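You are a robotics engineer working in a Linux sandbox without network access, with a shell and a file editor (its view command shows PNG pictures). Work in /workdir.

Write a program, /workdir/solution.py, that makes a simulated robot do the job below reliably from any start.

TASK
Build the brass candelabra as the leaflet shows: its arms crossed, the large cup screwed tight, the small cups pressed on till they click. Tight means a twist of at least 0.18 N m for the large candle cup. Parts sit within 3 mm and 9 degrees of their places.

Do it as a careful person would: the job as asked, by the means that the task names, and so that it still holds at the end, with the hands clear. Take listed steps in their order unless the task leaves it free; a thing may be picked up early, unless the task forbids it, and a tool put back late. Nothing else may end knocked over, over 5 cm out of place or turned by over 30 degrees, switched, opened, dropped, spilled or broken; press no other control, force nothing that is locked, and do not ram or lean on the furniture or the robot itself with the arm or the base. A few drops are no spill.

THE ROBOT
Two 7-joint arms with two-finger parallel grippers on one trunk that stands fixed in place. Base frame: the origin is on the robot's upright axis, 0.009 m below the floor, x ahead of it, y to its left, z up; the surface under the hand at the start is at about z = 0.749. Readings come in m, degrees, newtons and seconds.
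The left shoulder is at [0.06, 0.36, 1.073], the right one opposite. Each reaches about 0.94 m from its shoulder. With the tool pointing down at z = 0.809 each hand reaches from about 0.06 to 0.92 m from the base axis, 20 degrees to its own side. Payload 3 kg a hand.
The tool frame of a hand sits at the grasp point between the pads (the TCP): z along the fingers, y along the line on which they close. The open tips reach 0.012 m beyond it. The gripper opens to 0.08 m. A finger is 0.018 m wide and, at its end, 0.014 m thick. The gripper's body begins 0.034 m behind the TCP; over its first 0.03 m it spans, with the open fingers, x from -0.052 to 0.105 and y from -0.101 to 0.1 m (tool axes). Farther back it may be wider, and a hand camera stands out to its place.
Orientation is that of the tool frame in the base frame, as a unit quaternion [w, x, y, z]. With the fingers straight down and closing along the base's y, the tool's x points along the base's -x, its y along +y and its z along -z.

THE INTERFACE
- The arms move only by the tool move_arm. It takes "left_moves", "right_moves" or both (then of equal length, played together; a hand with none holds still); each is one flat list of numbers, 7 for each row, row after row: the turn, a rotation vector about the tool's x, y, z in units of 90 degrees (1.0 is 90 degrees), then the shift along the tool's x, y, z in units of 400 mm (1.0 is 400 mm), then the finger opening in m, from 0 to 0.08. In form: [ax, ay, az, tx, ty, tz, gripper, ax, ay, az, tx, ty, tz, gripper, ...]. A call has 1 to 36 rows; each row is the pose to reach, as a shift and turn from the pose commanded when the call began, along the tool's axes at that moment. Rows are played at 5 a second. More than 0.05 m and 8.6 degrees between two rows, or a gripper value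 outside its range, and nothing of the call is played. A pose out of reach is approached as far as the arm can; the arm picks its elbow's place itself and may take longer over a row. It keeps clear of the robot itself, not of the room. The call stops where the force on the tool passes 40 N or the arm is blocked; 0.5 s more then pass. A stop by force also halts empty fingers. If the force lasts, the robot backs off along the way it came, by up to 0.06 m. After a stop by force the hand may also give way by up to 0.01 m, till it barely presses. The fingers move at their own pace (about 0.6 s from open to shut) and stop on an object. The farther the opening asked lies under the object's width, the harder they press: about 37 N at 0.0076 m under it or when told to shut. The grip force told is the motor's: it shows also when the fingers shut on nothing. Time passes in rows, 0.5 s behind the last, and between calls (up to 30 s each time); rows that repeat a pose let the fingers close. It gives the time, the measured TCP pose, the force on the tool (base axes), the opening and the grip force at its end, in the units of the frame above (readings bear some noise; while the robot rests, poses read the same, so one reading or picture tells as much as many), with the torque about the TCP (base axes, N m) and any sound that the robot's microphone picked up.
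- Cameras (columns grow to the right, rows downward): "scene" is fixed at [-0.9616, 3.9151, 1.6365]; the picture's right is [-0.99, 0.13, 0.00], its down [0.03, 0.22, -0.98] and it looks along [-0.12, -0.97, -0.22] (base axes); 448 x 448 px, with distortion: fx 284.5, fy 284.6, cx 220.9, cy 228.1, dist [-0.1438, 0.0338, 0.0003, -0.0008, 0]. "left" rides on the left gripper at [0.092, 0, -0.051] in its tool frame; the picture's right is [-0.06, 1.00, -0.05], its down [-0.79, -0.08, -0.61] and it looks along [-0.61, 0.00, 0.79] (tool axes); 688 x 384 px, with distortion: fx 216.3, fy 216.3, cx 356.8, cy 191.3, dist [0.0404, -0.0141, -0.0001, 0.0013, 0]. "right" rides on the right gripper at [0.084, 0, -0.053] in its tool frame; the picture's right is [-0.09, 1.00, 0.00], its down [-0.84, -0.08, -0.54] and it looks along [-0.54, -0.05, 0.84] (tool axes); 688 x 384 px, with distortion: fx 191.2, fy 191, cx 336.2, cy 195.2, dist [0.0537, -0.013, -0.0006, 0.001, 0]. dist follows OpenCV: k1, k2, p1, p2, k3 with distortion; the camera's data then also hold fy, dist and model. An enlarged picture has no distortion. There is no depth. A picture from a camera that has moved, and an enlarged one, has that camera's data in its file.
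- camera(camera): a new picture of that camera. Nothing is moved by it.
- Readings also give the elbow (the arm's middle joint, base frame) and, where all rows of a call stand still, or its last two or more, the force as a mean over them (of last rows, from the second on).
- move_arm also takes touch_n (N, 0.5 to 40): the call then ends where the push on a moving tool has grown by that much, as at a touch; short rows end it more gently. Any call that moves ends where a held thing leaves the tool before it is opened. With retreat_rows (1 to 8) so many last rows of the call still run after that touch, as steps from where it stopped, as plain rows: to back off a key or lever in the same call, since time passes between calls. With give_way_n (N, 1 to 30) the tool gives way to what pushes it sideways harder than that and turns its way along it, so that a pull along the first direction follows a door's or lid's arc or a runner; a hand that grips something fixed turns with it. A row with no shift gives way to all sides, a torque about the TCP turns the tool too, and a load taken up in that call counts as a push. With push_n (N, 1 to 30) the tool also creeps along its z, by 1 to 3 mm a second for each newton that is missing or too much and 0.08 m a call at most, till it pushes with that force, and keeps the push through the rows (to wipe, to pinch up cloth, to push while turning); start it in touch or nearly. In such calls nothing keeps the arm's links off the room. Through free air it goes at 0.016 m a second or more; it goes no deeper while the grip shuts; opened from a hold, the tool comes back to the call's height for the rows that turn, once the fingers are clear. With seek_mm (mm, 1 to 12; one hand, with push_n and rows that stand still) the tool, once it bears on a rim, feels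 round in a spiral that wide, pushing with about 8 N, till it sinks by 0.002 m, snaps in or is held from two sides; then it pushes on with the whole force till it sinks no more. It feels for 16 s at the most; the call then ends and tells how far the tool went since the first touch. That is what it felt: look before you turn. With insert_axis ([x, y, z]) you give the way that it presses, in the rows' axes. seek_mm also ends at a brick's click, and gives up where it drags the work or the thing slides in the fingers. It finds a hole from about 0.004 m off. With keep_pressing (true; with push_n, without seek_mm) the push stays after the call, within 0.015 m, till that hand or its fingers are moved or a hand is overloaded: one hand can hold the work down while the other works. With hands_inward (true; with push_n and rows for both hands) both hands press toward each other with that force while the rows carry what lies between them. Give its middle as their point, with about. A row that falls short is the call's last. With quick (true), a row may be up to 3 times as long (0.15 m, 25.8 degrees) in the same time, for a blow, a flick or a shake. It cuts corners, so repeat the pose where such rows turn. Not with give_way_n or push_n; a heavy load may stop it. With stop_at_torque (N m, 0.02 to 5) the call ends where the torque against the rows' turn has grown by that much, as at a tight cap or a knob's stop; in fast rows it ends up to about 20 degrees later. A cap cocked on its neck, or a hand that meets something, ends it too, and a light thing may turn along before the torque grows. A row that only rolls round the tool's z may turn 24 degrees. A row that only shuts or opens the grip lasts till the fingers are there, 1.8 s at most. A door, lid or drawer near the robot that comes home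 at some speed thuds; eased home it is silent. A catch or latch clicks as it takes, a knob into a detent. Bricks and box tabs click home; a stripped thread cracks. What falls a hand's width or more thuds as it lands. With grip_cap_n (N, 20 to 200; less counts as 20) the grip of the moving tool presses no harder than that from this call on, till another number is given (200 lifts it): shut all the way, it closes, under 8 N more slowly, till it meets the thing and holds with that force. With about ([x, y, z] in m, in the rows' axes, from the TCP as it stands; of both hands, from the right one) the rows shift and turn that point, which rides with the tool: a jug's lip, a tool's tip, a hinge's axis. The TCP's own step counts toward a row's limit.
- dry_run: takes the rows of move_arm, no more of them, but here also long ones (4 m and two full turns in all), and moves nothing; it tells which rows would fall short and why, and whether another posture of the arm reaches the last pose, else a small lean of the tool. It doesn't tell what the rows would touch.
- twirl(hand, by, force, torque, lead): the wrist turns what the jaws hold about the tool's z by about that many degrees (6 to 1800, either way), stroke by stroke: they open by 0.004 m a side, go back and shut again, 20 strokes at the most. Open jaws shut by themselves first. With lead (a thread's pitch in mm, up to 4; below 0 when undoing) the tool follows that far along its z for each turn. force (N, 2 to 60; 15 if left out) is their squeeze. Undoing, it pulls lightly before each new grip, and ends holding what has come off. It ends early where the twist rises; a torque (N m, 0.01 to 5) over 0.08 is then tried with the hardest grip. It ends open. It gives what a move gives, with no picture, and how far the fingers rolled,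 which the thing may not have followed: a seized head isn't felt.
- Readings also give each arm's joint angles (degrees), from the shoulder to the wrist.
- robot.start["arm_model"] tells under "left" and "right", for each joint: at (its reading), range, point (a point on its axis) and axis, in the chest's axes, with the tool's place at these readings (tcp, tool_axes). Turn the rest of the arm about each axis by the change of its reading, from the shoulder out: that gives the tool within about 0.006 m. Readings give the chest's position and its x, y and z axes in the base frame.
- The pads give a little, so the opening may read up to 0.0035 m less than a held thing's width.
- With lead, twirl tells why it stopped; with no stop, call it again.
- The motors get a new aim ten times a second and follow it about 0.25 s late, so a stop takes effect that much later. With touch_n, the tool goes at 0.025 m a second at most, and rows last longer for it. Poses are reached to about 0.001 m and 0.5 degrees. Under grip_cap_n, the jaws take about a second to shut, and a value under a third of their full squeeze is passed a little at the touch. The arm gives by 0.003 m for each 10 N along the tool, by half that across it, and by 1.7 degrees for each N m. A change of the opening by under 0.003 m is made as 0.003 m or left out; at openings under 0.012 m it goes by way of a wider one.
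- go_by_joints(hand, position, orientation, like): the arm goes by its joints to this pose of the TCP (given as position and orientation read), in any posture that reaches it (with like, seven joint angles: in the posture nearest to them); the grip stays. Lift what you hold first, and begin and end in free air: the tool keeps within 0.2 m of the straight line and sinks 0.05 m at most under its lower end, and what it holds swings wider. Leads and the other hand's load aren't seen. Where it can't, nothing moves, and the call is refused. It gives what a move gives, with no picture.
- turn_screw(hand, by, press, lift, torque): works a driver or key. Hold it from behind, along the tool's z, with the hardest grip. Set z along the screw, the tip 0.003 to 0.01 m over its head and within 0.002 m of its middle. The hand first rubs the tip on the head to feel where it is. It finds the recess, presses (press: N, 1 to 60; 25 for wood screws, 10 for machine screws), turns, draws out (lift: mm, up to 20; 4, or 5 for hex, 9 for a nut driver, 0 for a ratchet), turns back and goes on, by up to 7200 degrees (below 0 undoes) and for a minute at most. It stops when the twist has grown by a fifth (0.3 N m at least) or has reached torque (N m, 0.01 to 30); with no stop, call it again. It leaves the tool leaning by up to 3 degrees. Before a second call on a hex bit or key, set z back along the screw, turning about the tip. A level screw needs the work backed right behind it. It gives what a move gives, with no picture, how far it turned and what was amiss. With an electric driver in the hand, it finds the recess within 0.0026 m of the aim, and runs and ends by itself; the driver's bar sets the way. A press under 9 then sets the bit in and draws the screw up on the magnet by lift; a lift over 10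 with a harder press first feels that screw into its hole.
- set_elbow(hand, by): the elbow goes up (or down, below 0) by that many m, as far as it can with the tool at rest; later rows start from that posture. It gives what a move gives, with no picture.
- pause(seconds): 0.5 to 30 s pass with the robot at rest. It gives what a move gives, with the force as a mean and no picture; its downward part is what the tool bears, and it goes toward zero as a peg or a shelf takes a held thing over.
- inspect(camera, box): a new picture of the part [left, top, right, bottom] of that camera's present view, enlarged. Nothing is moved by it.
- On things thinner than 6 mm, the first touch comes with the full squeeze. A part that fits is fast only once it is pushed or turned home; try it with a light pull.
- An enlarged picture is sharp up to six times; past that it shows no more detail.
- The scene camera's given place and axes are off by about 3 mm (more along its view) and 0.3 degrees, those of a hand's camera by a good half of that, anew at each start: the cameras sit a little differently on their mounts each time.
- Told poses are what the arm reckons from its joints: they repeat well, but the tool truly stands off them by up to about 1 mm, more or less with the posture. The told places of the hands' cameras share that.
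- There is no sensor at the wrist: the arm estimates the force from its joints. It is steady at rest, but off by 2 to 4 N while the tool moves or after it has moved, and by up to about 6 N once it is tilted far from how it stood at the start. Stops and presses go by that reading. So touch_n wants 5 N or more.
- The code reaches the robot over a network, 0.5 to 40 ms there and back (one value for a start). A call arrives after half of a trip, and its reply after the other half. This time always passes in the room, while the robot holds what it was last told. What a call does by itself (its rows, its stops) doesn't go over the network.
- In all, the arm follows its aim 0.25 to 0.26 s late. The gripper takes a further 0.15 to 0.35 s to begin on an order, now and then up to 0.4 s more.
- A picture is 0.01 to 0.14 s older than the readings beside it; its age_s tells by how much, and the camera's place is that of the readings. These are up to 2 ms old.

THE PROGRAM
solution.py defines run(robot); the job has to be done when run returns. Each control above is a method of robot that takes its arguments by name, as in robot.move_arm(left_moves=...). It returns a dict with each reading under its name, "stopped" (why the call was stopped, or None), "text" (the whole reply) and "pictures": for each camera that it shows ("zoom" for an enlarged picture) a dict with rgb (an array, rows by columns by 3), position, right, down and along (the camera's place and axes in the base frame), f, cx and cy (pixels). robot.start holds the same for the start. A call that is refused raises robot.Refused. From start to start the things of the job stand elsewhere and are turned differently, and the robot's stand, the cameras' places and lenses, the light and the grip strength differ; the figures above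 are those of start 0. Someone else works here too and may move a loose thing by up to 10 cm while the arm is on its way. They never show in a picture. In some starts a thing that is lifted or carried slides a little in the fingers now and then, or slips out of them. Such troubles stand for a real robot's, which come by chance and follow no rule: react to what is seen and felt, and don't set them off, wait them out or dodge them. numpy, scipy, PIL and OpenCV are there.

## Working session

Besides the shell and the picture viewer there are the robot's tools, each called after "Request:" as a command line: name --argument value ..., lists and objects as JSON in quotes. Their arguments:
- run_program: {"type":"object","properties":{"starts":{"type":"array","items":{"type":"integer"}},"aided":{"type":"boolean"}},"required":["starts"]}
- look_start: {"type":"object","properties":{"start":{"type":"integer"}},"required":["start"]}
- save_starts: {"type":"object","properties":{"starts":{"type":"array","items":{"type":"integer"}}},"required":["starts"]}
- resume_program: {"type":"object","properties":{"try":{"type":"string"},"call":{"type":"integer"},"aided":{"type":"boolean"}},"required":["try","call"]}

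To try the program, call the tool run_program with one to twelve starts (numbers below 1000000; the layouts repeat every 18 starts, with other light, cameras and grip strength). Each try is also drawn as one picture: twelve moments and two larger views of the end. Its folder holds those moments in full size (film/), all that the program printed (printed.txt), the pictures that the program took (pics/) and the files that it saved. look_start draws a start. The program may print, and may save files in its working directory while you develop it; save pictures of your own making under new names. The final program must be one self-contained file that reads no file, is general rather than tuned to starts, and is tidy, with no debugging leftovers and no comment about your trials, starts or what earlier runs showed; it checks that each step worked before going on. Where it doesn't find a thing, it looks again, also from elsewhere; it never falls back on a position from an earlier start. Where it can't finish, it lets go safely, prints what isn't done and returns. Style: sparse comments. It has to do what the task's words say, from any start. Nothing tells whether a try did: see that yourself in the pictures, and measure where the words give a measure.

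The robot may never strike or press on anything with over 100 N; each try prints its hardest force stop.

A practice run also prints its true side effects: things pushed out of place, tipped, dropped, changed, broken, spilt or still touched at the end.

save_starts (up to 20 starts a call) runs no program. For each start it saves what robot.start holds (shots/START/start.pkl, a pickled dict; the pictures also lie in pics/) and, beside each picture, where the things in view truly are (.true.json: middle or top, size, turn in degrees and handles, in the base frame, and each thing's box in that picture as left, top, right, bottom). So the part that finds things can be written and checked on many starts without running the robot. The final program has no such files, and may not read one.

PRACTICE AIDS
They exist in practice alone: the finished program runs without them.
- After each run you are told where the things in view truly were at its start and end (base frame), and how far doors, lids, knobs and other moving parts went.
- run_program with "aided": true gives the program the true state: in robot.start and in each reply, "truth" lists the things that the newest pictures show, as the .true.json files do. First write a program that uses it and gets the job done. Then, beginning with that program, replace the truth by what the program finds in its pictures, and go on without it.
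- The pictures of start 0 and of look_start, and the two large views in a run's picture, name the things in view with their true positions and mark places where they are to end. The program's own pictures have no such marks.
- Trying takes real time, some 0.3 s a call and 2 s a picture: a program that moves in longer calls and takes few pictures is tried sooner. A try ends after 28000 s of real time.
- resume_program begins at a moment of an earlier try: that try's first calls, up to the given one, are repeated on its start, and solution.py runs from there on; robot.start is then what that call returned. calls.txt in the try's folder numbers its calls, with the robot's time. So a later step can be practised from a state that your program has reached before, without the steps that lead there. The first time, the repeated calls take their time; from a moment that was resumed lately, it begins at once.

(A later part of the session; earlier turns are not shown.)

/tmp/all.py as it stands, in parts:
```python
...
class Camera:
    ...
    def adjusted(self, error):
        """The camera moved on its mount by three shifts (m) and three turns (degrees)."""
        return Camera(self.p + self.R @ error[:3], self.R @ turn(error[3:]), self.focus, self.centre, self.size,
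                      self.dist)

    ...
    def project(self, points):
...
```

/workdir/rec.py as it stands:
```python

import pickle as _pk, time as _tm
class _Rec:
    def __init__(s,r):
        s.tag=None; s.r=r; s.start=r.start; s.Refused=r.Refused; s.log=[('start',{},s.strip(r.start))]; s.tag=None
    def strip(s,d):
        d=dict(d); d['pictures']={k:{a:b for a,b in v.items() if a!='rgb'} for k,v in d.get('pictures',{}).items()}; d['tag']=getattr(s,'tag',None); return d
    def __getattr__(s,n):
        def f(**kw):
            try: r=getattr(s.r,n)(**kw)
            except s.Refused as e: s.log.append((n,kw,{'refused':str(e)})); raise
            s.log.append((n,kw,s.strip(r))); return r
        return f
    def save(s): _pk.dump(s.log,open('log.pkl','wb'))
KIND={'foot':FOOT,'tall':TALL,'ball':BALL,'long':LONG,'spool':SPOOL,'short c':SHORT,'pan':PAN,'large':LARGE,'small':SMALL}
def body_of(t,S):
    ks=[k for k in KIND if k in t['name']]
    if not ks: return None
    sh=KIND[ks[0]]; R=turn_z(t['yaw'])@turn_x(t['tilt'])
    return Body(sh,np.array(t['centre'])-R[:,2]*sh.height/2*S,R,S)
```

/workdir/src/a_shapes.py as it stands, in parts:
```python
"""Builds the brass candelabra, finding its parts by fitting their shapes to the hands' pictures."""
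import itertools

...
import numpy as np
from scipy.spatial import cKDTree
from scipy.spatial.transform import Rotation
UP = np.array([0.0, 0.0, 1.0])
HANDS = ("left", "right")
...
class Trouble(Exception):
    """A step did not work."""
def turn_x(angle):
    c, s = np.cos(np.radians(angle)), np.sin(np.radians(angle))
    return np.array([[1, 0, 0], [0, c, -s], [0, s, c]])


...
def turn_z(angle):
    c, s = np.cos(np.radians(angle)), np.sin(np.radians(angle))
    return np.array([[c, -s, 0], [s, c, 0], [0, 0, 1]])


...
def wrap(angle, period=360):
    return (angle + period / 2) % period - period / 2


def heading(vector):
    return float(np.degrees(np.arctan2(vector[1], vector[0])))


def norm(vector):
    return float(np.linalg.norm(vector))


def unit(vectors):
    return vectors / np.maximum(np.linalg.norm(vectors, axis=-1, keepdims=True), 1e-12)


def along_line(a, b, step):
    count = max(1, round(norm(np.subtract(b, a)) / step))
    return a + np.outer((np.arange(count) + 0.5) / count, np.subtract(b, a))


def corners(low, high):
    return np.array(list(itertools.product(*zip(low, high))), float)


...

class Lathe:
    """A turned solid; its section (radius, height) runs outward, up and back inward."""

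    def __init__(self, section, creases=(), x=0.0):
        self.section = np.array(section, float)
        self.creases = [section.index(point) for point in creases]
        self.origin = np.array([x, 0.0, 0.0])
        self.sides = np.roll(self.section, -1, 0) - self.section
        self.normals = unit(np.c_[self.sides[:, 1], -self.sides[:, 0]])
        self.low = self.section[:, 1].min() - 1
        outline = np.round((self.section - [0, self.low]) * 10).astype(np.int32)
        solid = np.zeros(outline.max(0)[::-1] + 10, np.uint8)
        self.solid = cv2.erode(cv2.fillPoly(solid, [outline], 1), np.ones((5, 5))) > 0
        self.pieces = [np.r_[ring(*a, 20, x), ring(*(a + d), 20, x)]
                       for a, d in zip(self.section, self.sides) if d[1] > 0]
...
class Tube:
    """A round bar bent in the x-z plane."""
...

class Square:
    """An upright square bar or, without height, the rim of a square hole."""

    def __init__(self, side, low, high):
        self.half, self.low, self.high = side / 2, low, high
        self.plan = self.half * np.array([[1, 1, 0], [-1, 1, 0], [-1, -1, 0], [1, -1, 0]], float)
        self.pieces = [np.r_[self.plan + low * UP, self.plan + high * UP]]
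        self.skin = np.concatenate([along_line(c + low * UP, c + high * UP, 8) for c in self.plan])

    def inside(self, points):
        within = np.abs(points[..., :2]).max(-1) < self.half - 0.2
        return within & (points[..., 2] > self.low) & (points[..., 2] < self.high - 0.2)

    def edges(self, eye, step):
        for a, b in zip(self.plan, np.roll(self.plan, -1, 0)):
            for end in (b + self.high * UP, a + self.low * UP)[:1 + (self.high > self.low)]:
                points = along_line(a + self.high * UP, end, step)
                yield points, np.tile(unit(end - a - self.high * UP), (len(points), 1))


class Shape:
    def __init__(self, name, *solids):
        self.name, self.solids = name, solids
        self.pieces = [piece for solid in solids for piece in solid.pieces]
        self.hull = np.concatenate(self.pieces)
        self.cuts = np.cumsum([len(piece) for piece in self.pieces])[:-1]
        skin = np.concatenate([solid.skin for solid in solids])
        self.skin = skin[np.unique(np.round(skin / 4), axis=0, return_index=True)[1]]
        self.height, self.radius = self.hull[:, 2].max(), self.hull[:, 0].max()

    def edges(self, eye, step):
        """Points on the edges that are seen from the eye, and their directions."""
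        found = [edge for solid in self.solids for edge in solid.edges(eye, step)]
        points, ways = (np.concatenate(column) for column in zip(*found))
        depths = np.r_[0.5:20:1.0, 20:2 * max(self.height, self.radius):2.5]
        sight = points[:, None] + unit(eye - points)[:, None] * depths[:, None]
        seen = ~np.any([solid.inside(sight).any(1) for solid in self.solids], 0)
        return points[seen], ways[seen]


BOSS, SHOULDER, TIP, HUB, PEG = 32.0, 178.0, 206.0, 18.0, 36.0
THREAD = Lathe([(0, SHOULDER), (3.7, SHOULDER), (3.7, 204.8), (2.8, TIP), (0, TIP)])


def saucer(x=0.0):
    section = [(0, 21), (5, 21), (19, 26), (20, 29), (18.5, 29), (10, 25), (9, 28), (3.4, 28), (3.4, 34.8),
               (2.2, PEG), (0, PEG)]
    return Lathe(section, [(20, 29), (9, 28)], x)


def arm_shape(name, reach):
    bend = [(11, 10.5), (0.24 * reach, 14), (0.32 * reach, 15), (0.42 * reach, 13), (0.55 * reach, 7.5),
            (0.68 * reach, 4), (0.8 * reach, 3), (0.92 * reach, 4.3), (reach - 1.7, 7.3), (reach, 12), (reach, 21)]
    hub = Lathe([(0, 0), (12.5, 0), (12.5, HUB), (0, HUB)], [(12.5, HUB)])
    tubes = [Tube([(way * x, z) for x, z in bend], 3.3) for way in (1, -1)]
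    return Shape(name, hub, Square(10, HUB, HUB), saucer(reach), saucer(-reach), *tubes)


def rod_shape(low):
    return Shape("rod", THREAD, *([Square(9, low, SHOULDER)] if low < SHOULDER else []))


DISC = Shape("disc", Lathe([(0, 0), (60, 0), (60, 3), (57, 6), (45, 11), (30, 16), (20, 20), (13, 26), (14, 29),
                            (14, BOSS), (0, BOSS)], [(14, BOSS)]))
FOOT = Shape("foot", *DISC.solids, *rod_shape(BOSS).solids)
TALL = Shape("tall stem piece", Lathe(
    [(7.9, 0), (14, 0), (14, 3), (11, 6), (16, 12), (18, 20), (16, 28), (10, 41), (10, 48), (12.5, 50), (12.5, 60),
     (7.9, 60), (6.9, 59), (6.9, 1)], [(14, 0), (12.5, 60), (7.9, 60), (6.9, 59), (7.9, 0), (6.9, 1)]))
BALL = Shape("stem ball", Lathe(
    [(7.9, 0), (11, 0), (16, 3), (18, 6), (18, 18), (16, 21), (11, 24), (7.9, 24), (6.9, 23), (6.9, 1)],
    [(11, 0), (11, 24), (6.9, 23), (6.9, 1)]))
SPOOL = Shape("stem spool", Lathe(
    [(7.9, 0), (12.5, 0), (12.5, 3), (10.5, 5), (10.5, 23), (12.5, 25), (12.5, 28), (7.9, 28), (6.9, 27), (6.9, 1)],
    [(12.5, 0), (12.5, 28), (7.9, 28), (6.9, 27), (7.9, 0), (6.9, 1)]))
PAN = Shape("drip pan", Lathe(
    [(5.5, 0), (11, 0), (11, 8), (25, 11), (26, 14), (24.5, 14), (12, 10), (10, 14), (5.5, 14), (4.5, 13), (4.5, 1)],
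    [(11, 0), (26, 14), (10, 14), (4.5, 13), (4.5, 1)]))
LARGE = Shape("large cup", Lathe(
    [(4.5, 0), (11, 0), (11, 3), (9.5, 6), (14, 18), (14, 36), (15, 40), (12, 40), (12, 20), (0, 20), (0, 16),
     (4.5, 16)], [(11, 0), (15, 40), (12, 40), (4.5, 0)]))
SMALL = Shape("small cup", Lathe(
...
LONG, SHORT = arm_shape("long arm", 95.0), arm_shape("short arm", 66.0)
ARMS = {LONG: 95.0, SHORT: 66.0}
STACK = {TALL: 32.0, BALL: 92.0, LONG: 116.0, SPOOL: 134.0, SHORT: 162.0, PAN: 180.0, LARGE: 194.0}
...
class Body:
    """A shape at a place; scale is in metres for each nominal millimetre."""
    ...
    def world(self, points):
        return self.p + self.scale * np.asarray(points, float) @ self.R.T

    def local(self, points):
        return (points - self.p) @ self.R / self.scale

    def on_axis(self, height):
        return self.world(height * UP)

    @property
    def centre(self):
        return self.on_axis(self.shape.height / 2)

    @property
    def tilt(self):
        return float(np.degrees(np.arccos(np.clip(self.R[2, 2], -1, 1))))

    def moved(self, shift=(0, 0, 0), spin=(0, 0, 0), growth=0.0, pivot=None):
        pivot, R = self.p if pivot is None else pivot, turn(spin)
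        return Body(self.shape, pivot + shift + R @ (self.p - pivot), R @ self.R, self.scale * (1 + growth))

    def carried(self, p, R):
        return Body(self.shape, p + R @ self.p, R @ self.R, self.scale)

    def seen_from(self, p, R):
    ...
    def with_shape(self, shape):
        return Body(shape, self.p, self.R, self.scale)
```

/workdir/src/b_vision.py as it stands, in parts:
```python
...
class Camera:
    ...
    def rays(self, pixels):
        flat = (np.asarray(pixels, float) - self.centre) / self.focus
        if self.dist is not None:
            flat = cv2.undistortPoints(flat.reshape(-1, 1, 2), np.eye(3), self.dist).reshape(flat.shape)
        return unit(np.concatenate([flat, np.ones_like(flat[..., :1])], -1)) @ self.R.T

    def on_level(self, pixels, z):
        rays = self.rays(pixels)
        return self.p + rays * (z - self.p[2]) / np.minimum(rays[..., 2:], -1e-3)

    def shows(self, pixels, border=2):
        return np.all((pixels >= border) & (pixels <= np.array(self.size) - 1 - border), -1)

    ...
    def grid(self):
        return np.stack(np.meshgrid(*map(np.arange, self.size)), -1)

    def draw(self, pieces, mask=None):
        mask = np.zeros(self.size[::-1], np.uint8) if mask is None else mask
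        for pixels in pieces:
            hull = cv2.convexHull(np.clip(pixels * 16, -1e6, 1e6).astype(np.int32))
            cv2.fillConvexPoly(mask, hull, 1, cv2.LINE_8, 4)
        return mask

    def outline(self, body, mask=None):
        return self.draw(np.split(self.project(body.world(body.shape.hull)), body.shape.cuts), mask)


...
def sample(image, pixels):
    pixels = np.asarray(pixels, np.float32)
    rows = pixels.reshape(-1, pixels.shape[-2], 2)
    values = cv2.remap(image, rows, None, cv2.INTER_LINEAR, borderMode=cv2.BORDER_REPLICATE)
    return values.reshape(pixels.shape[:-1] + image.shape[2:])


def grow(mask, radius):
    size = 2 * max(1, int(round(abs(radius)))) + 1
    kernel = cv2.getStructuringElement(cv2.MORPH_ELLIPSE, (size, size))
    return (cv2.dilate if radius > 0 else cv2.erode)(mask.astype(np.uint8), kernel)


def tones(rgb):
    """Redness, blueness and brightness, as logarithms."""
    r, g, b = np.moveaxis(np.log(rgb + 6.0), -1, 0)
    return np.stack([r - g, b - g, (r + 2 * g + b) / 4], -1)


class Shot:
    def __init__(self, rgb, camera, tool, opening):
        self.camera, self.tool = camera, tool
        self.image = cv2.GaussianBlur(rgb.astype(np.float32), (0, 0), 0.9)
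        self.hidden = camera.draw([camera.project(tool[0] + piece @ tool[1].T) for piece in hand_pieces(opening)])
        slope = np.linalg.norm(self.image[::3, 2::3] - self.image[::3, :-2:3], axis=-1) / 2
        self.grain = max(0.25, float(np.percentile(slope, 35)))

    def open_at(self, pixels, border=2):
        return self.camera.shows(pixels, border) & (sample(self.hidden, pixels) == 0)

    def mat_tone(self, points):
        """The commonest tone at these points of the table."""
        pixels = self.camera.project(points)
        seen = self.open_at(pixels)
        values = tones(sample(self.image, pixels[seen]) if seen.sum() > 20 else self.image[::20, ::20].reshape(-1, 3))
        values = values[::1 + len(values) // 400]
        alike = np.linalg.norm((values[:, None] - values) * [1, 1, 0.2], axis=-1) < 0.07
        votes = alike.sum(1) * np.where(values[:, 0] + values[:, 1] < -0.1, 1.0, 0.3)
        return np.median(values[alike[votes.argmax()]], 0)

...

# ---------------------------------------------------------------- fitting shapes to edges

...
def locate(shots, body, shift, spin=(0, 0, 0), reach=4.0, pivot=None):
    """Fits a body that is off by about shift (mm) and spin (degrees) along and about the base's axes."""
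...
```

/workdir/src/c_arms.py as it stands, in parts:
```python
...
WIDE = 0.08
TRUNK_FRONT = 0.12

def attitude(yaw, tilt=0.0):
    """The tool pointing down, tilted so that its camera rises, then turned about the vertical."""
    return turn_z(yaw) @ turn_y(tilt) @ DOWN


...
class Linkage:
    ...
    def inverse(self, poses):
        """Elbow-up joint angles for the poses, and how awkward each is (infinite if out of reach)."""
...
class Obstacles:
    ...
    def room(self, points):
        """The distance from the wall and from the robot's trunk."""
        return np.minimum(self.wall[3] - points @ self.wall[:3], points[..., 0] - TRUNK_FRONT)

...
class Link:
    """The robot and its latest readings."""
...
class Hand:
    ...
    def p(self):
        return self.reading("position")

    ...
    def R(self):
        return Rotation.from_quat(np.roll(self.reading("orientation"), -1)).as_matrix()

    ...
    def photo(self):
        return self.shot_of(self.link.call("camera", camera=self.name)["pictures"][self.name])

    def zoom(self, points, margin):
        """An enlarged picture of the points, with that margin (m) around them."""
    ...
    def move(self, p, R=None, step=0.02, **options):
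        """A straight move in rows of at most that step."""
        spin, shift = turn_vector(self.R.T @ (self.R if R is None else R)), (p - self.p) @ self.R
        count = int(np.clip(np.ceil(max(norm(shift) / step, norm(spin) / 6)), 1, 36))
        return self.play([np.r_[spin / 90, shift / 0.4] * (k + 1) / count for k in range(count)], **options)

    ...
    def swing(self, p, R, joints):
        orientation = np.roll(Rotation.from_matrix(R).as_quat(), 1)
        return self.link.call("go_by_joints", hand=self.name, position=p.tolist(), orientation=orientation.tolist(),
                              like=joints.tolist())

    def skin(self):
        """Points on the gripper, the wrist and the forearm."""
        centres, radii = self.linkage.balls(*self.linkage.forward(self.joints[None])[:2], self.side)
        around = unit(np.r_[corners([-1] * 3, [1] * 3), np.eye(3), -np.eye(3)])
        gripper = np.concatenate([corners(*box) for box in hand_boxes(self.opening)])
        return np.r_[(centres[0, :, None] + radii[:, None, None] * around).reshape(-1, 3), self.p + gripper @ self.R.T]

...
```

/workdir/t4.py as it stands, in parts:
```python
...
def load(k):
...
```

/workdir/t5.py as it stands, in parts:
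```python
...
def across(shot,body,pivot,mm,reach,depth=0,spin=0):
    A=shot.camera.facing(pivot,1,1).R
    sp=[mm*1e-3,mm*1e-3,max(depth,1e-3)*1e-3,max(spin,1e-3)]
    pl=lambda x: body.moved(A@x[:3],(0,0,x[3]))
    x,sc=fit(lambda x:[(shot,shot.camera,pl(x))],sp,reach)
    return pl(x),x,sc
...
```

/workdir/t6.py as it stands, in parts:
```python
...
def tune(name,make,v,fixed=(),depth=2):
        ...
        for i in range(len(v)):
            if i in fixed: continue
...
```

View /workdir/v/a.png

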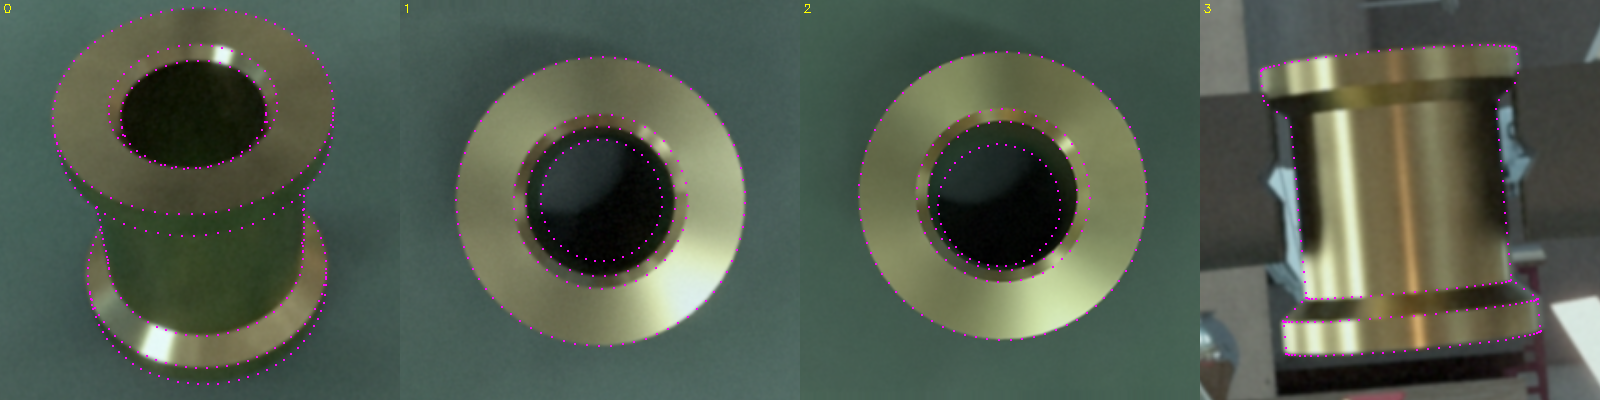

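```bash
cd /workdir && python - <<'E'
s=open('src/a_shapes.py').read()
a=s.index('BOSS, SHOULDER'); b=s.index('ARMS = {')
s=s[:a]+'''BOSS, SHOULDER, TIP, HUB, PEG = 32.0, 178.0, 206.0, 18.0, 36.0
THREAD = Lathe([(0, SHOULDER), (4, SHOULDER), (4, 204.8), (3.05, TIP, SHARP), (0, TIP)])


def bored(name, outside, bore):
    top = outside[-1][1]
    inside = [(bore + 1, top, SHARP), (bore, top - 1.05, SHARP), (bore, 1.05, SHARP)]
    return Shape(name, Lathe([(bore + 1, 0, SHARP), *outside, *inside]))


def cup(name, outside, mouth, floor, bore):
    top = outside[-1][1]
    inside = [(mouth, top, SHARP), (mouth, floor), (0, floor), (0, floor - 3), (bore, floor - 3), (bore, 1, SHARP)]
    return Shape(name, Lathe([(bore + 1, 0, SHARP), *outside, *inside]))


def saucer(x=0.0):
    return Lathe([(0, 21), (5, 21), (19, 26), (20, 29, SHARP), (18.5, 29), (10.8, 25.8), (10, 28, SHARP), (3.5, 28),
                  (3.5, 34.7), (2.3, PEG, SHARP), (0, PEG)], x)


def arm_shape(name, reach):
    wave = [(0.2, 13), (0.3, 15.5), (0.42, 12.5), (0.55, 6.9), (0.68, 4), (0.8, 3.4), (0.92, 4.3)]
    bend = [(11, 10.3), *((share * reach, z) for share, z in wave), (reach - 1.7, 7.3), (reach, 12), (reach, 21)]
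    hub = Lathe([(0, 0), (12.1, 0, SHARP), (12.1, HUB, SHARP), (0, HUB)])
    tubes = [Tube([(way * x, z) for x, z in bend], 3.45) for way in (1, -1)]
    return Shape(name, hub, Square(9.7, HUB, HUB), saucer(reach), saucer(-reach), *tubes)


def rod_shape(low):
    return Shape("rod", THREAD, *([Square(8.7, low, SHOULDER)] if low < SHOULDER else []))


DISC = Shape("foot", Lathe([(0, 0), (60, 0), (60, 3.2), (58, 6), (45, 11), (30, 16), (20, 20), (14, 26), (16, 30),
                            (16, BOSS, SHARP), (0, BOSS)]))
FOOT = Shape("foot", *DISC.solids, *rod_shape(BOSS).solids)
TALL = bored("tall stem piece", [(14, 0, SHARP), (14, 3), (11.8, 6), (16.8, 12), (18, 19.5), (16, 28), (10.2, 41.5),
                                 (10.2, 47.5), (13, 50), (13, 60, SHARP)], 6.8)
BALL = bored("stem ball", [(12, 0, SHARP), (16.4, 3), (18, 5.5), (18, 18.5), (16.4, 21), (12, 24, SHARP)], 6.8)
SPOOL = bored("stem spool", [(13, 0, SHARP), (13, 3, SHARP), (10.5, 5, SHARP), (10.5, 23), (13, 25),
                             (13, 28, SHARP)], 6.8)
PAN = bored("drip pan", [(11, 0, SHARP), (11, 8), (25, 11), (26, 14, SHARP), (24.5, 14), (12, 10.3),
                         (10, 14, SHARP)], 4.5)
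LARGE = cup("large cup", [(11.3, 0, SHARP), (11.3, 3), (10, 6), (14.3, 18, SHARP), (14.3, 36, SHARP), (15.3, 38),
                          (15.3, 40, SHARP)], 12.6, 20, 4.3)
SMALL = cup("small cup", [(8.6, 0, SHARP), (8.6, 3), (7.8, 6), (12, 9.6), (12, 26), (13, 28.5), (13, 30, SHARP)],
            10.5, 12, 3.3)
SAUCER = Shape("saucer", saucer())
LONG, SHORT = arm_shape("long arm", 95.0), arm_shape("short arm", 66.0)
'''+s[b:]
s=s.replace('''class Lathe:
    """A turned solid; its section (radius, height) runs outward, up and back inward."""

    def __init__(self, section, creases=(), x=0.0):
        self.section = np.array(section, float)
        self.creases = [section.index(point) for point in creases]
''','''SHARP = "a corner that shows as a line"


class Lathe:
    """A turned solid; its section (radius, height) runs outward, up and back inward."""

    def __init__(self, section, x=0.0):
        self.section = np.array([point[:2] for point in section], float)
        self.creases = [i for i, point in enumerate(section) if SHARP in point]
''')
open('src/a_shapes.py','w').write(s)
E
cat > t9.py <<'E'
from t5 import *
Z={}
for k in (0,12,6):
    H,B,foot,V=load(k); rs=rod_shape(160)
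    for hi in (0,1):
        obs=[];P0={}
        for h,tag,s,_ in V:
            if h==hi:
                b=foot.with_shape(rs if tag=='tip' else DISC) if isinstance(tag,str) else B[tag]
                ref={'tip':190,'disc':10}.get(tag,b.shape.height*(0.7 if b.tilt<10 else .5))
                g,x,sc=across(s,b,b.on_axis(ref),2,5,3,2*(tag!='disc')); P0[tag]=b.on_axis(ref)
                obs.append((s,tag,s.camera.project(g.on_axis(ref)),g.on_axis(ref),x[3],sc,b.shape.name))
        tags=list(P0)
        def res(x):
            e=x[:6]*[1e-3,1e-3,1e-3,1,1,1]; P=dict(zip(tags,x[6:].reshape(-1,3)*1e-3+[P0[t] for t in tags]))
            return np.r_[np.concatenate([(s.camera.adjusted(e).project(P[tag])-u)/s.camera.focus[0]*norm(P[tag]-s.camera.p)*1e3 for s,tag,u,*_ in obs]),0.15*x[:6]/[2,2,2,.2,.2,.2],0.15*x[6:]/0.8]
        r=least_squares(res,np.zeros(6+3*len(tags)),loss='soft_l1',f_scale=0.2); x=r.x; e=x[:6]*[1e-3,1e-3,1e-3,1,1,1]; P=dict(zip(tags,x[6:].reshape(-1,3)*1e-3+[P0[t] for t in tags]))
        S=(P['tip'][2]-P['disc'][2])/180
        print(k,hi,x[:6].round(2),'S',round(S*1e3,4),'res',np.hypot(*r.fun[:2*len(obs)].reshape(-1,2).T).round(1))
        print('    dP',x[6:].reshape(-1,3).round(1).tolist(),'yaw',[round(float(o[4]),1) for o in obs if o[1]=='tip'])
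        for s,tag,u,Q,_,sc,n in obs: Z.setdefault((n,k),[]).append((norm(P[tag]-s.camera.adjusted(e).p)/norm(Q-s.camera.p),sc))
for n in sorted({n for n,_ in Z}): print(n,' | '.join('%.3f +-%.3f sc %.2f'%(np.median(z[:,0]),z[:,0].std(),z[:,1].mean()) for z in [np.array(Z[n,k]) for k in (0,12,6) if (n,k) in Z]))
E
python t9.py
```

```text
0 0 [-0.86  0.15  2.45 -0.    0.27  0.08] S 1.0476 res [0.3 0.1 0.2 0.1 0.2 0.1 0.4 0.  0.2 0.  0.1 0.3 0.1 0.1 0.2 0.2 0.2 0.4 0.1 0.1 0.2 0.4 0.6 0.2 0.4 0.1 0.1]
    dP [[-0.0, 0.1, -0.0], [-0.2, 0.1, 0.1], [-0.3, -0.5, -0.9], [0.1, -0.8, -0.1], [-0.5, -0.5, -0.7], [-0.9, -0.2, -0.3], [-0.7, 0.2, -0.3]] yaw [2.1, -0.7, -1.4, -3.2]
0 1 [-0.59  0.25  1.45  0.14 -0.07 -0.13] S 1.0435 res [0.1 0.1 0.  0.1 0.1 0.1 0.1 0.  0.2 0.  0.1 0.1 0.2 0.1 0.3 0.3 0.1 0.1 0.1 0.  0.1 0.  0. ]
    dP [[-0.0, -0.3, 0.6], [-0.1, -0.3, 1.5], [0.2, -0.4, 0.1], [-0.5, -0.3, 0.5], [0.2, -0.3, 0.3], [-0.6, -1.0, -0.3]] yaw [0.5, -1.9, -3.9, -2.5]
12 0 [ 2.57 -2.1  -0.23 -0.09 -0.06 -0.13] S 1.0194 res [0.  0.  0.1 0.  0.5 0.3 0.  0.  0.2 0.1 0.1 0.1 0.  0.3 0.1 0.2 0.1]
    dP [[-0.1, 0.3, -0.1], [-0.4, 0.6, -0.1], [-0.6, -0.1, 0.2], [0.4, 0.2, 0.0], [-0.4, -1.2, 0.1], [-0.1, -0.5, 0.1], [0.2, -0.2, 0.0], [-0.1, -0.0, -0.4]] yaw [3.3]
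12 1 [-1.84 -0.81  0.84 -0.26 -0.02  0.06] S 1.0195 res [0.2 0.1 0.3 0.1 0.4 0.1 0.  0.1 0.3 0.1 0.2 0.2 0.1 0.  0.1 0.2 0.5 0.1 0.  0.6 0.5 0.1 0.3 0.4]
    dP [[0.1, 0.8, 0.5], [0.3, 0.8, 0.5], [0.4, 0.4, -0.3], [0.3, 0.9, -0.7], [0.6, 0.4, 0.1], [0.1, -0.1, -0.5]] yaw [0.4, 1.0, 1.1, -1.0]
6 0 [ 1.23 -1.23  1.29  0.06 -0.02 -0.04] S 0.957 res [0.4 0.1 0.2 0.3 0.3 0.2 0.4 0.1 0.2 0.1 0.1 0.1 0.1 0.1 0.2 0.  0.2 0.1 0.1 0.1 0.3 0.1 0.1 0.  0.3 0.1 0.1 0.1 0. ]
    dP [[0.4, 0.9, -0.2], [0.1, 1.2, 0.6], [-0.7, 1.5, 0.2], [-0.7, 1.9, 0.0], [-0.1, 0.7, -0.2], [0.1, 0.7, -0.0], [-0.4, 0.6, -0.2]] yaw [2.8, 2.3, 1.0, -2.2, 1.7]
6 1 [-1.38 -0.09  2.75  0.05 -0.06  0.05] S 0.9551 res [0.2 0.1 0.1 0.1 0.2 0.1 0.  0.  0.  0.1 0.2 0.1 0.1 0.1 0.1 0.3 0.1 0.1 0.1 0.1]
    dP [[-0.1, -0.2, -0.2], [-0.2, -0.0, 0.9], [-0.7, 0.4, -0.0], [-0.5, 0.2, 0.3], [-0.7, -0.1, 0.4]] yaw [-2.4, 1.1, 4.0, 4.1]
drip pan 0.994 +-0.001 sc 0.81 | 1.011 +-0.003 sc 0.87 | 0.983 +-0.000 sc 0.86
foot 0.995 +-0.002 sc 0.75 | 1.004 +-0.002 sc 0.86 | 0.992 +-0.002 sc 0.76
large cup 0.996 +-0.001 sc 0.65 | 1.014 +-0.004 sc 0.72 | 0.995 +-0.001 sc 0.59
long arm 0.992 +-0.002 sc 0.68 | 1.012 +-0.000 sc 0.79 | 0.987 +-0.002 sc 0.72
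rod 0.974 +-0.009 sc 0.70 | 0.999 +-0.011 sc 0.75 | 0.967 +-0.007 sc 0.72
short arm 0.995 +-0.001 sc 0.75 | 1.010 +-0.001 sc 0.78 | 0.991 +-0.001 sc 0.69
small cup 1.012 +-0.011 sc 0.55 | 1.048 +-0.003 sc 0.86 | 1.028 +-0.002 sc 0.74
stem ball 0.991 +-0.001 sc 0.72 | 1.010 +-0.000 sc 0.68 | 0.984 +-0.002 sc 0.73
stem spool 0.991 +-0.002 sc 0.78 | 1.010 +-0.001 sc 0.86 | 0.982 +-0.001 sc 0.86
tall stem piece 0.997 +-0.001 sc 0.74 | 1.013 +-0.002 sc 0.79
```

```bash
cd /workdir && python - <<'E'
s=open('src/a_shapes.py').read()
a=s.index('class Square:'); b=s.index('class Shape:')
s=s[:a]+'''class Square:
    """An upright square bar with bevelled edges or, without height, the rim of a square hole."""

    def __init__(self, side, low, high, bevel=0.0):
        self.half, self.low, self.high, self.bevel = side / 2, low, high, bevel
        a, b, top = side / 2, side / 2 - bevel, high - bevel
        lines = [[(b, -b, high), (b, b, high)]]
        if high > low:
            lines += [[(a, -b, top), (a, b, top)], [(a, -b, top), (a, -b, low)], [(a, b, top), (a, b, low)]]
        self.lines = np.concatenate([lines @ turn_z(angle) for angle in (0, 90, 180, 270)])
        self.pieces = [corners((-a, -a, low), (a, a, high))]
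        self.skin = np.concatenate([along_line(*line, 8) for line in self.lines])

    def inside(self, points):
        within = np.abs(points[..., :2]).max(-1) < self.half - max(0.2, self.bevel)
        return within & (points[..., 2] > self.low) & (points[..., 2] < self.high - 0.2)

    def edges(self, eye, step):
        for a, b in self.lines:
            points = along_line(a, b, step)
            yield points, np.tile(unit(b - a), (len(points), 1))


'''+s[b:]
s=s.replace("Square(8.7, low, SHOULDER)","Square(9, low, SHOULDER, 0.5)")
open('src/a_shapes.py','w').write(s)
E
cat > t8.py <<'E'
from t6 import *
if sys.argv[1]=='a':
    tune('rod',lambda v:Shape('rod',Lathe([(0,v[0]),(v[1],v[0]),(v[1],v[2]),(v[3],206,SHARP),(0,206)]),Square(v[4],160,v[0],v[5])),[178,3.95,204.8,3.0,8.9,0.5],(),0.3)
else:
    tune('small cup',lambda v:cup('small cup',[(v[0],0,SHARP),(v[0],v[1]),(v[2],v[3]),(v[4],v[5]),(v[4],v[6]),(13.5,v[7]),(13.5,v[8],SHARP)],v[9],12,v[10]),[9,3,8.2,6,12.5,10,26,28.5,30,11,3.4],(),3)
E
(OMP_NUM_THREADS=1 python t8.py a & OMP_NUM_THREADS=1 python t8.py b; wait)
```

```text
small cup 24 [9.55, 2.2, 9.4, 6.0, 12.5, 10.85, 25.15, 30.05, 30.0, 10.9, 3.9] resp 1.563 -> 1.929 score 0.68 -> 0.79
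rod 26 [178.05, 4.0, 204.75, 3.05, 8.9, 0.2] resp 0.840 -> 1.040 score 0.63 -> 0.66
```

```bash
cd /workdir && python - <<'E'
s=open('src/a_shapes.py').read()
a=s.index('SMALL = cup'); b=s.index('SAUCER =')
s=s[:a]+'''SMALL = cup("small cup", [(9.5, 0, SHARP), (9.5, 2.2), (8, 6), (12.5, 10.8), (12.5, 25), (13.5, 30, SHARP)],
            10.9, 12, 3.8)
'''+s[b:]
open('src/a_shapes.py','w').write(s)
E
cat > t8.py <<'E'
from t5 import *
L={k:load(k) for k in (0,12,6)}
for side,bev in ((8.5,0),(8.7,0),(8.9,0),(8.9,.3),(9,.3),(9,.5),(8.8,.5),(9,.7)):
  rs=Shape('rod',THREAD,Square(side,130,SHOULDER,bev))
  for depth in (0,2):
    out=[]
    for k,(H,B,foot,V) in L.items():
        out.append([across(s,foot.with_shape(rs).moved(spin=(0,0,d)),foot.on_axis(185),2,5,depth,4)[1][3]+d for h,tag,s,_ in V if tag=='tip' for d in (-3,3)])
    print(side,bev,depth,[(round(float(np.median(o)),1),round(float(np.std(o)),1)) for o in out])
E
python t8.py
```

```text
8.5 0 0 [(-0.2, 3.7), (0.7, 3.1), (-0.2, 2.8)]
8.5 0 2 [(-0.2, 3.3), (-0.1, 2.8), (1.2, 3.5)]
8.7 0 0 [(-0.5, 2.6), (-0.9, 2.2), (0.9, 3.7)]
8.7 0 2 [(-1.4, 2.2), (-1.1, 2.2), (0.3, 3.0)]
8.9 0 0 [(-0.3, 3.1), (-1.3, 2.0), (0.4, 4.8)]
8.9 0 2 [(-1.8, 2.3), (-0.0, 1.5), (0.7, 3.7)]
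8.9 0.3 0 [(0.3, 1.8), (-0.7, 2.9), (1.8, 2.1)]
8.9 0.3 2 [(-1.0, 3.1), (-1.2, 2.0), (2.0, 2.6)]
9 0.3 0 [(-0.5, 1.0), (-1.1, 1.9), (-0.1, 1.9)]
9 0.3 2 [(-0.2, 2.3), (-1.0, 1.6), (1.3, 2.2)]
9 0.5 0 [(-0.3, 3.6), (1.4, 2.5), (0.2, 1.4)]
9 0.5 2 [(0.2, 2.7), (1.6, 2.5), (0.3, 2.1)]
8.8 0.5 0 [(-0.5, 5.9), (3.0, 5.0), (0.9, 4.1)]
8.8 0.5 2 [(1.0, 5.8), (2.0, 4.3), (1.0, 2.9)]
9 0.7 0 [(-0.0, 4.0), (-2.1, 4.0), (0.5, 3.6)]
9 0.7 2 [(0.4, 4.9), (-1.1, 2.3), (0.5, 2.2)]
```

```bash
cd /workdir && sed -i 's/Square(9, low, SHOULDER, 0.5)/Square(9, low, SHOULDER, 0.3)/; s/^from scipy.spatial import cKDTree/from scipy.optimize import least_squares\nfrom scipy.spatial import cKDTree/; s/^import itertools/import copy\nimport itertools/' src/a_shapes.py
cat > src/d_bench.py <<'E'
# ---------------------------------------------------------------- the table and what is on it

CELL = 0.005
PLAN = np.stack(np.meshgrid(np.arange(0.1, 1.35, CELL), np.arange(-0.95, 0.95, CELL), indexing="ij"), -1)
RESTS = {TALL: (0, 98, 180), BALL: (0, 90), SPOOL: (0, 90), PAN: (0, 180), LARGE: (0, 89, 180), SMALL: (0, 89, 180),
         LONG: (0, 76, 158), SHORT: (0, 76, 158)}
LEAFLET_HEIGHT, LEAFLET_SLOPE = 0.3, 1.5


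def largest_patch(mask):
    count, labels, stats, _ = cv2.connectedComponentsWithStats(mask.astype(np.uint8))
    return labels == 1 + stats[1:, cv2.CC_STAT_AREA].argmax() if count > 1 else mask > 0


class Bench:
    def __init__(self):
        self.z, self.scale = 0.745, 0.001
        self.foot, self.loose, self.fitted = None, [], []
        self.mat = np.zeros(PLAN.shape[:2], bool)
        self.borders, self.leaflet = None, np.zeros((0, 3))

    def cells(self, height=0.0):
        return np.dstack([PLAN, np.full(PLAN.shape[:2], self.z + height)])

    def on_foot(self, body):
        return body.carried(self.foot.p, self.foot.R)

    def built(self):
        return [self.foot, *map(self.on_foot, self.fitted)]

    def inset(self, points):
        """How far the points lie inside the table's edges."""
        return (self.borders[:, 3] - points @ self.borders[:, :3].T).min(-1)

    def resting(self, shape, spot, yaw=0.0, tilt=0.0):
        body = Body(shape, np.zeros(3), turn_z(yaw) @ turn_x(tilt), self.scale)
        return body.moved(np.r_[spot[:2] - body.centre[:2], self.z - body.lowest])

    def note_mat(self, shot):
        pixels = shot.camera.project(self.cells())
        self.mat |= largest_patch(grow(grow(shot.open_at(pixels) & (sample(shot.unlike, pixels) < 0.6), -1), 1))

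    def find_disc(self, shots):
        """Where the shots best show a disc of the foot's size with mat around it."""
        total, count = np.zeros((2, *self.mat.shape), np.float32)
        for shot in shots:
            pixels = shot.camera.project(self.cells(0.006))
            total += shot.open_at(pixels) * (sample(shot.unlike, pixels) > 1)
            count += shot.open_at(pixels)
        radius = CELL * np.hypot(*np.mgrid[-17:18, -17:18])
        inner, outer = radius < 0.052, (radius > 0.068) & (radius < 0.085)
        match = cv2.filter2D((total + 0.01) / (count + 0.01), -1, inner / inner.sum() - outer / outer.sum())
        match = cv2.GaussianBlur(match, (0, 0), 1.0)
        if match.max() < 0.5:
            raise Trouble("the foot is not to be seen")
        return self.cells().reshape(-1, 3)[match.argmax()]

    def map_out(self):
        """Finds the table's edges, and the leaflet as the one large patch on it that never shows the mat."""
        patch = PLAN[largest_patch(grow(self.mat, -4))].astype(np.float32)
        yaw = wrap(cv2.minAreaRect(patch * 1000)[2], 90)
        normals = np.array([turn_z(yaw + 90 * k)[:, 0] for k in range(4)])
        self.borders = np.c_[normals, np.percentile(patch @ normals[:, :2].T, 99.7, axis=0) + 4 * CELL]
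        cells = self.cells()
        covered = ~self.mat & (self.inset(cells) > 0) & (np.linalg.norm(cells - self.foot.p, axis=-1) > 0.07)
        core = largest_patch(grow(covered, -8))
        if not core.any():
            return
        ground = cells[covered & (grow(core, 12) > 0)]
        centre = cells[core]
        facing = max((turn_z(angle)[:, 0] for angle in range(-40, 41)),
                     key=lambda way: (centre @ way < (centre @ way).min() + 0.012).sum())
        heights = np.minimum(LEAFLET_SLOPE * (ground @ facing - (centre @ facing).min() + 9.5 * CELL), LEAFLET_HEIGHT)
        solid = np.concatenate([ground[heights >= h] + h * UP for h in np.arange(0, LEAFLET_HEIGHT, 0.012)])
        solid = np.unique(np.round(solid / 0.012), axis=0) * 0.012
        self.leaflet = solid[cKDTree(solid).query_ball_point(solid, 0.013, return_length=True) < 7]

    def obstacles(self, others, without=None, built=None):
        bodies = [body for body in self.loose if body is not without] + (built or self.built())
        points = [body.world(body.shape.skin) for body in bodies] + [hand.skin() for hand in others]
        return Obstacles(np.concatenate(points + [self.leaflet]), self.z, self.borders[0] + [0, 0, 0, 0.02])

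    def screen(self, camera, bodies):
        """The pixels that these bodies or the leaflet cover."""
        mask = camera.draw([camera.project(self.leaflet)] if len(self.leaflet) else [])
        for body in bodies:
            camera.outline(body, mask)
        return mask

    def is_gone(self, shot, body):
        pixels = shot.camera.project(body.world(0.7 * body.shape.skin + 0.15 * body.shape.height * UP)
                                     if body.shape not in ARMS else body.world(body.shape.skin))
        seen = shot.open_at(pixels)
        return seen.mean() > 0.5 and (sample(shot.unlike, pixels[seen]) > 0.7).mean() < 0.5

    def strangers(self, shot, known):
        """The outlines, on the table, of things in the picture that are none of the known ones."""
        camera = shot.camera
        places = camera.on_level(camera.grid(), self.z + 0.015)
        pixel = (places - camera.p) @ camera.R[:, 2] / camera.focus[0]
        steep = np.linalg.norm(places - camera.p, axis=-1) < 1.8 * (camera.p[2] - self.z)
        usable = steep & (shot.hidden == 0) & camera.shows(camera.grid())
        per_mm = 0.001 / np.median(pixel[usable]) if usable.any() else 1
        odd = (shot.unlike > 1) & usable & (self.inset(places) > 0.018)
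        odd &= grow(self.screen(camera, known), 4 * per_mm) == 0
        count, labels = cv2.connectedComponents(grow(odd, 4 * per_mm))
        found = []
        for label in range(1, count):
            blob = odd & (labels == label)
            if (pixel[blob & shot.brassy] ** 2).sum() > 1.5e-4 and usable[labels == label].all():
                found.append(places[blob])
        return sorted(found, key=len, reverse=True)

    def guesses(self, outline):
        spot = outline.mean(0)
        way = np.linalg.svd(outline - spot, full_matrices=False)[2][0]
        length = np.ptp(outline @ way)
        for shape, tilt in ((shape, tilt) for shape in RESTS for tilt in RESTS[shape]):
            if shape not in ARMS:
                yaws = range(0, 360, 15) if 0 < tilt < 180 else [0]
            else:
                yaws = heading(way) + np.arange(0, 360 if tilt else 180, 3) if length > 0.12 else []
                yaws = [yaw for yaw in yaws if abs(wrap(yaw - heading(way), 180)) < 20]
            yield from (self.resting(shape, spot, yaw, tilt) for yaw in yaws)

    def recognise(self, shot, outline, known):
        """The parts that the thing with this outline may be, the likeliest first."""
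        spot, pixel, band = outline.mean(0), 0.001, 3
        view = shot.camera.facing(spot, np.linalg.norm(outline - spot, axis=1).max() + 0.03, pixel)
        source = shot.camera.project(view.p + view.rays(view.grid()))
        clear = shot.open_at(source) & (self.screen(view, known) == 0)
        filled = np.where(clear, np.clip(2 * sample(shot.unlike, source) - 1.3, 0, 1), 0.25).astype(np.float32)
        ranked = []
        for body in self.guesses(outline):
            mask = view.outline(body)
            rim = grow(mask, band) - mask
            left, top, width, height = cv2.boundingRect(rim)
            inner = mask - 0.7 * grow(mask, -band)
            template = (inner / inner.sum() - rim / rim.sum())[top:top + height, left:left + width]
            _, match, _, at = cv2.minMaxLoc(cv2.matchTemplate(filled, template.astype(np.float32), cv2.TM_CCORR))
            centre = view.on_level(view.project(body.centre) + at - (left, top), body.centre[2])
            if np.linalg.norm(outline[:, :2] - centre[:2], axis=1).min() < 0.02:
                ranked.append((match + 0.2 * (body.shape in ARMS), body.moved(centre - body.centre)))
        found = []
        for match, body in sorted(ranked, key=lambda entry: -entry[0]):
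            if match > 0.5 and len(found) < 8 and not any(body.resembles(other) for other in found):
                found.append(locate([shot], body, (2, 2, 0), body.shape.play(body.tilt), 3))
                found[-1].score += 0.5 * (min(match, 1) - 1)
        return sorted(found, key=lambda body: -body.score)


E
python - <<'E'
s=open('/workdir/src/a_shapes.py').read()
s=s.replace('''    def moved(self, shift''','''    @property
    def lowest(self):
        return self.world(self.shape.hull)[:, 2].min()

    def resembles(self, other):
        return self.shape is other.shape and self.R[:, 2] @ other.R[:, 2] > 0.9

    def moved(self, shift''')
s=s.replace('''        return points[seen], ways[seen]
''','''        return points[seen], ways[seen]

    def play(self, tilt):
        """By how much a guess of its turn on the table may be off, about the base's axes."""
        return 0, 0, 1.5 if self in ARMS else 6 if 20 < tilt < 160 else 0
''')
open('/workdir/src/a_shapes.py','w').write(s)
s=open('/workdir/src/b_vision.py').read()
a=s.index('    def mat_tone'); b=s.index('# ---------------------------------------------------------------- fitting')
s=s[:a]+'''    def behind(self, *bodies):
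        """The shot without the parts that these bodies hide."""
        shot = copy.copy(self)
        shot.hidden = self.hidden.copy()
        for body in bodies:
            shot.hidden |= grow(self.camera.outline(body), 4)
        return shot

    def tell_from_mat(self, points, expected=None):
        """Takes the commonest tone at these points as the mat's; unlike passes 1 where a pixel is no mat."""
        pixels, tone = self.camera.project(points), tones(self.image)
        seen = self.open_at(pixels)
        values = sample(tone, pixels[seen]) if seen.sum() > 20 else tone[::20, ::20].reshape(-1, 3)
        values = values[::1 + len(values) // 400]
        alike = np.linalg.norm((values[:, None] - values) * [1, 1, 0.2], axis=-1) < 0.07
        likely = values[:, 0] < -0.05 if expected is None else np.linalg.norm((values - expected)[:, :2], axis=1) < 0.12
        mat = np.median(values[alike[(alike.sum(1) * (likely + 0.1)).argmax()]], 0)
        red, blue, light = np.moveaxis(tone - mat, -1, 0)
        self.brassy = red - blue > 0.2
        self.unlike = np.max([np.hypot(red, blue) / 0.24, (red - blue) / 0.2, np.abs(light + 0.1) / 0.85], 0)
        return mat


'''+s[b:]
s=s.replace('''        self.grain = max(0.25, float(np.percentile(slope, 35)))
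''','''        self.grain = max(0.25, float(np.percentile(slope, 35)))
        self.unlike = self.brassy = None
''')
open('/workdir/src/b_vision.py','w').write(s)
s=open('/workdir/src/c_arms.py').read()
s=s.replace('''        return np.minimum(self.wall[3] - points @ self.wall[:3], points[..., 0] - TRUNK_FRONT)''','''        trunk = np.maximum(points[..., 0] - TRUNK_FRONT, points[..., 2] - TRUNK_TOP)
        return np.minimum(self.wall[3] - points @ self.wall[:3], trunk)''').replace("TRUNK_FRONT = 0.12","TRUNK_FRONT, TRUNK_TOP = 0.12, 1.1")
open('/workdir/src/c_arms.py','w').write(s)
E
cat > exp8.py <<'E'
def run(robot):
  robot=_Rec(robot)
  try:
    link=Link(robot); H=[Hand(h,link) for h in HANDS]; B=Bench()
    park=lambda h:(np.array([0.36,h.side*0.56,1.15]),attitude(h.side*30))
    def sw(h,p,R): h.swing(np.array(p),R,h.linkage.inverse([(np.array(p),R)])[0][0])
    for h in H: h.move(np.r_[h.p[:2],1.13],step=0.04); sw(h,*park(h))
    mid=B.cells()[50:140:3,110:280:3].reshape(-1,3)
    for h in H:
        for y in (0.38,0.1):
            sw(h,[0.58,h.side*y,1.2],attitude(0,25)); robot.tag='over'; s=h.photo()
            if (y==0.38)==(h.side>0):
              for t in link.readings['truth']:
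                if 'leaflet' not in t['name']:
                    robot.tag='zoom'; b=body_of(t,0.001)
                    try: h.zoom(b.world(b.shape.hull),0.02)
                    except Trouble: pass
        sw(h,*park(h))
    l,r=H
    sw(r,[0.5,-0.3,1.15],attitude(-90,-55))
    for yaw in (90,0,-90):
        sw(l,[0.5,0.15,1.1],attitude(yaw)); robot.tag='hand'; r.zoom(l.p+np.array([[0,0,0.25],[0,0,0.0]]),0.03)
    r.photo()
  except Exception as e: print(repr(e))
  finally: robot.save()
E
cat src/[a-d]_*.py rec.py exp8.py > solution.py; python -c "import solution"
```

```text
(no output)
```

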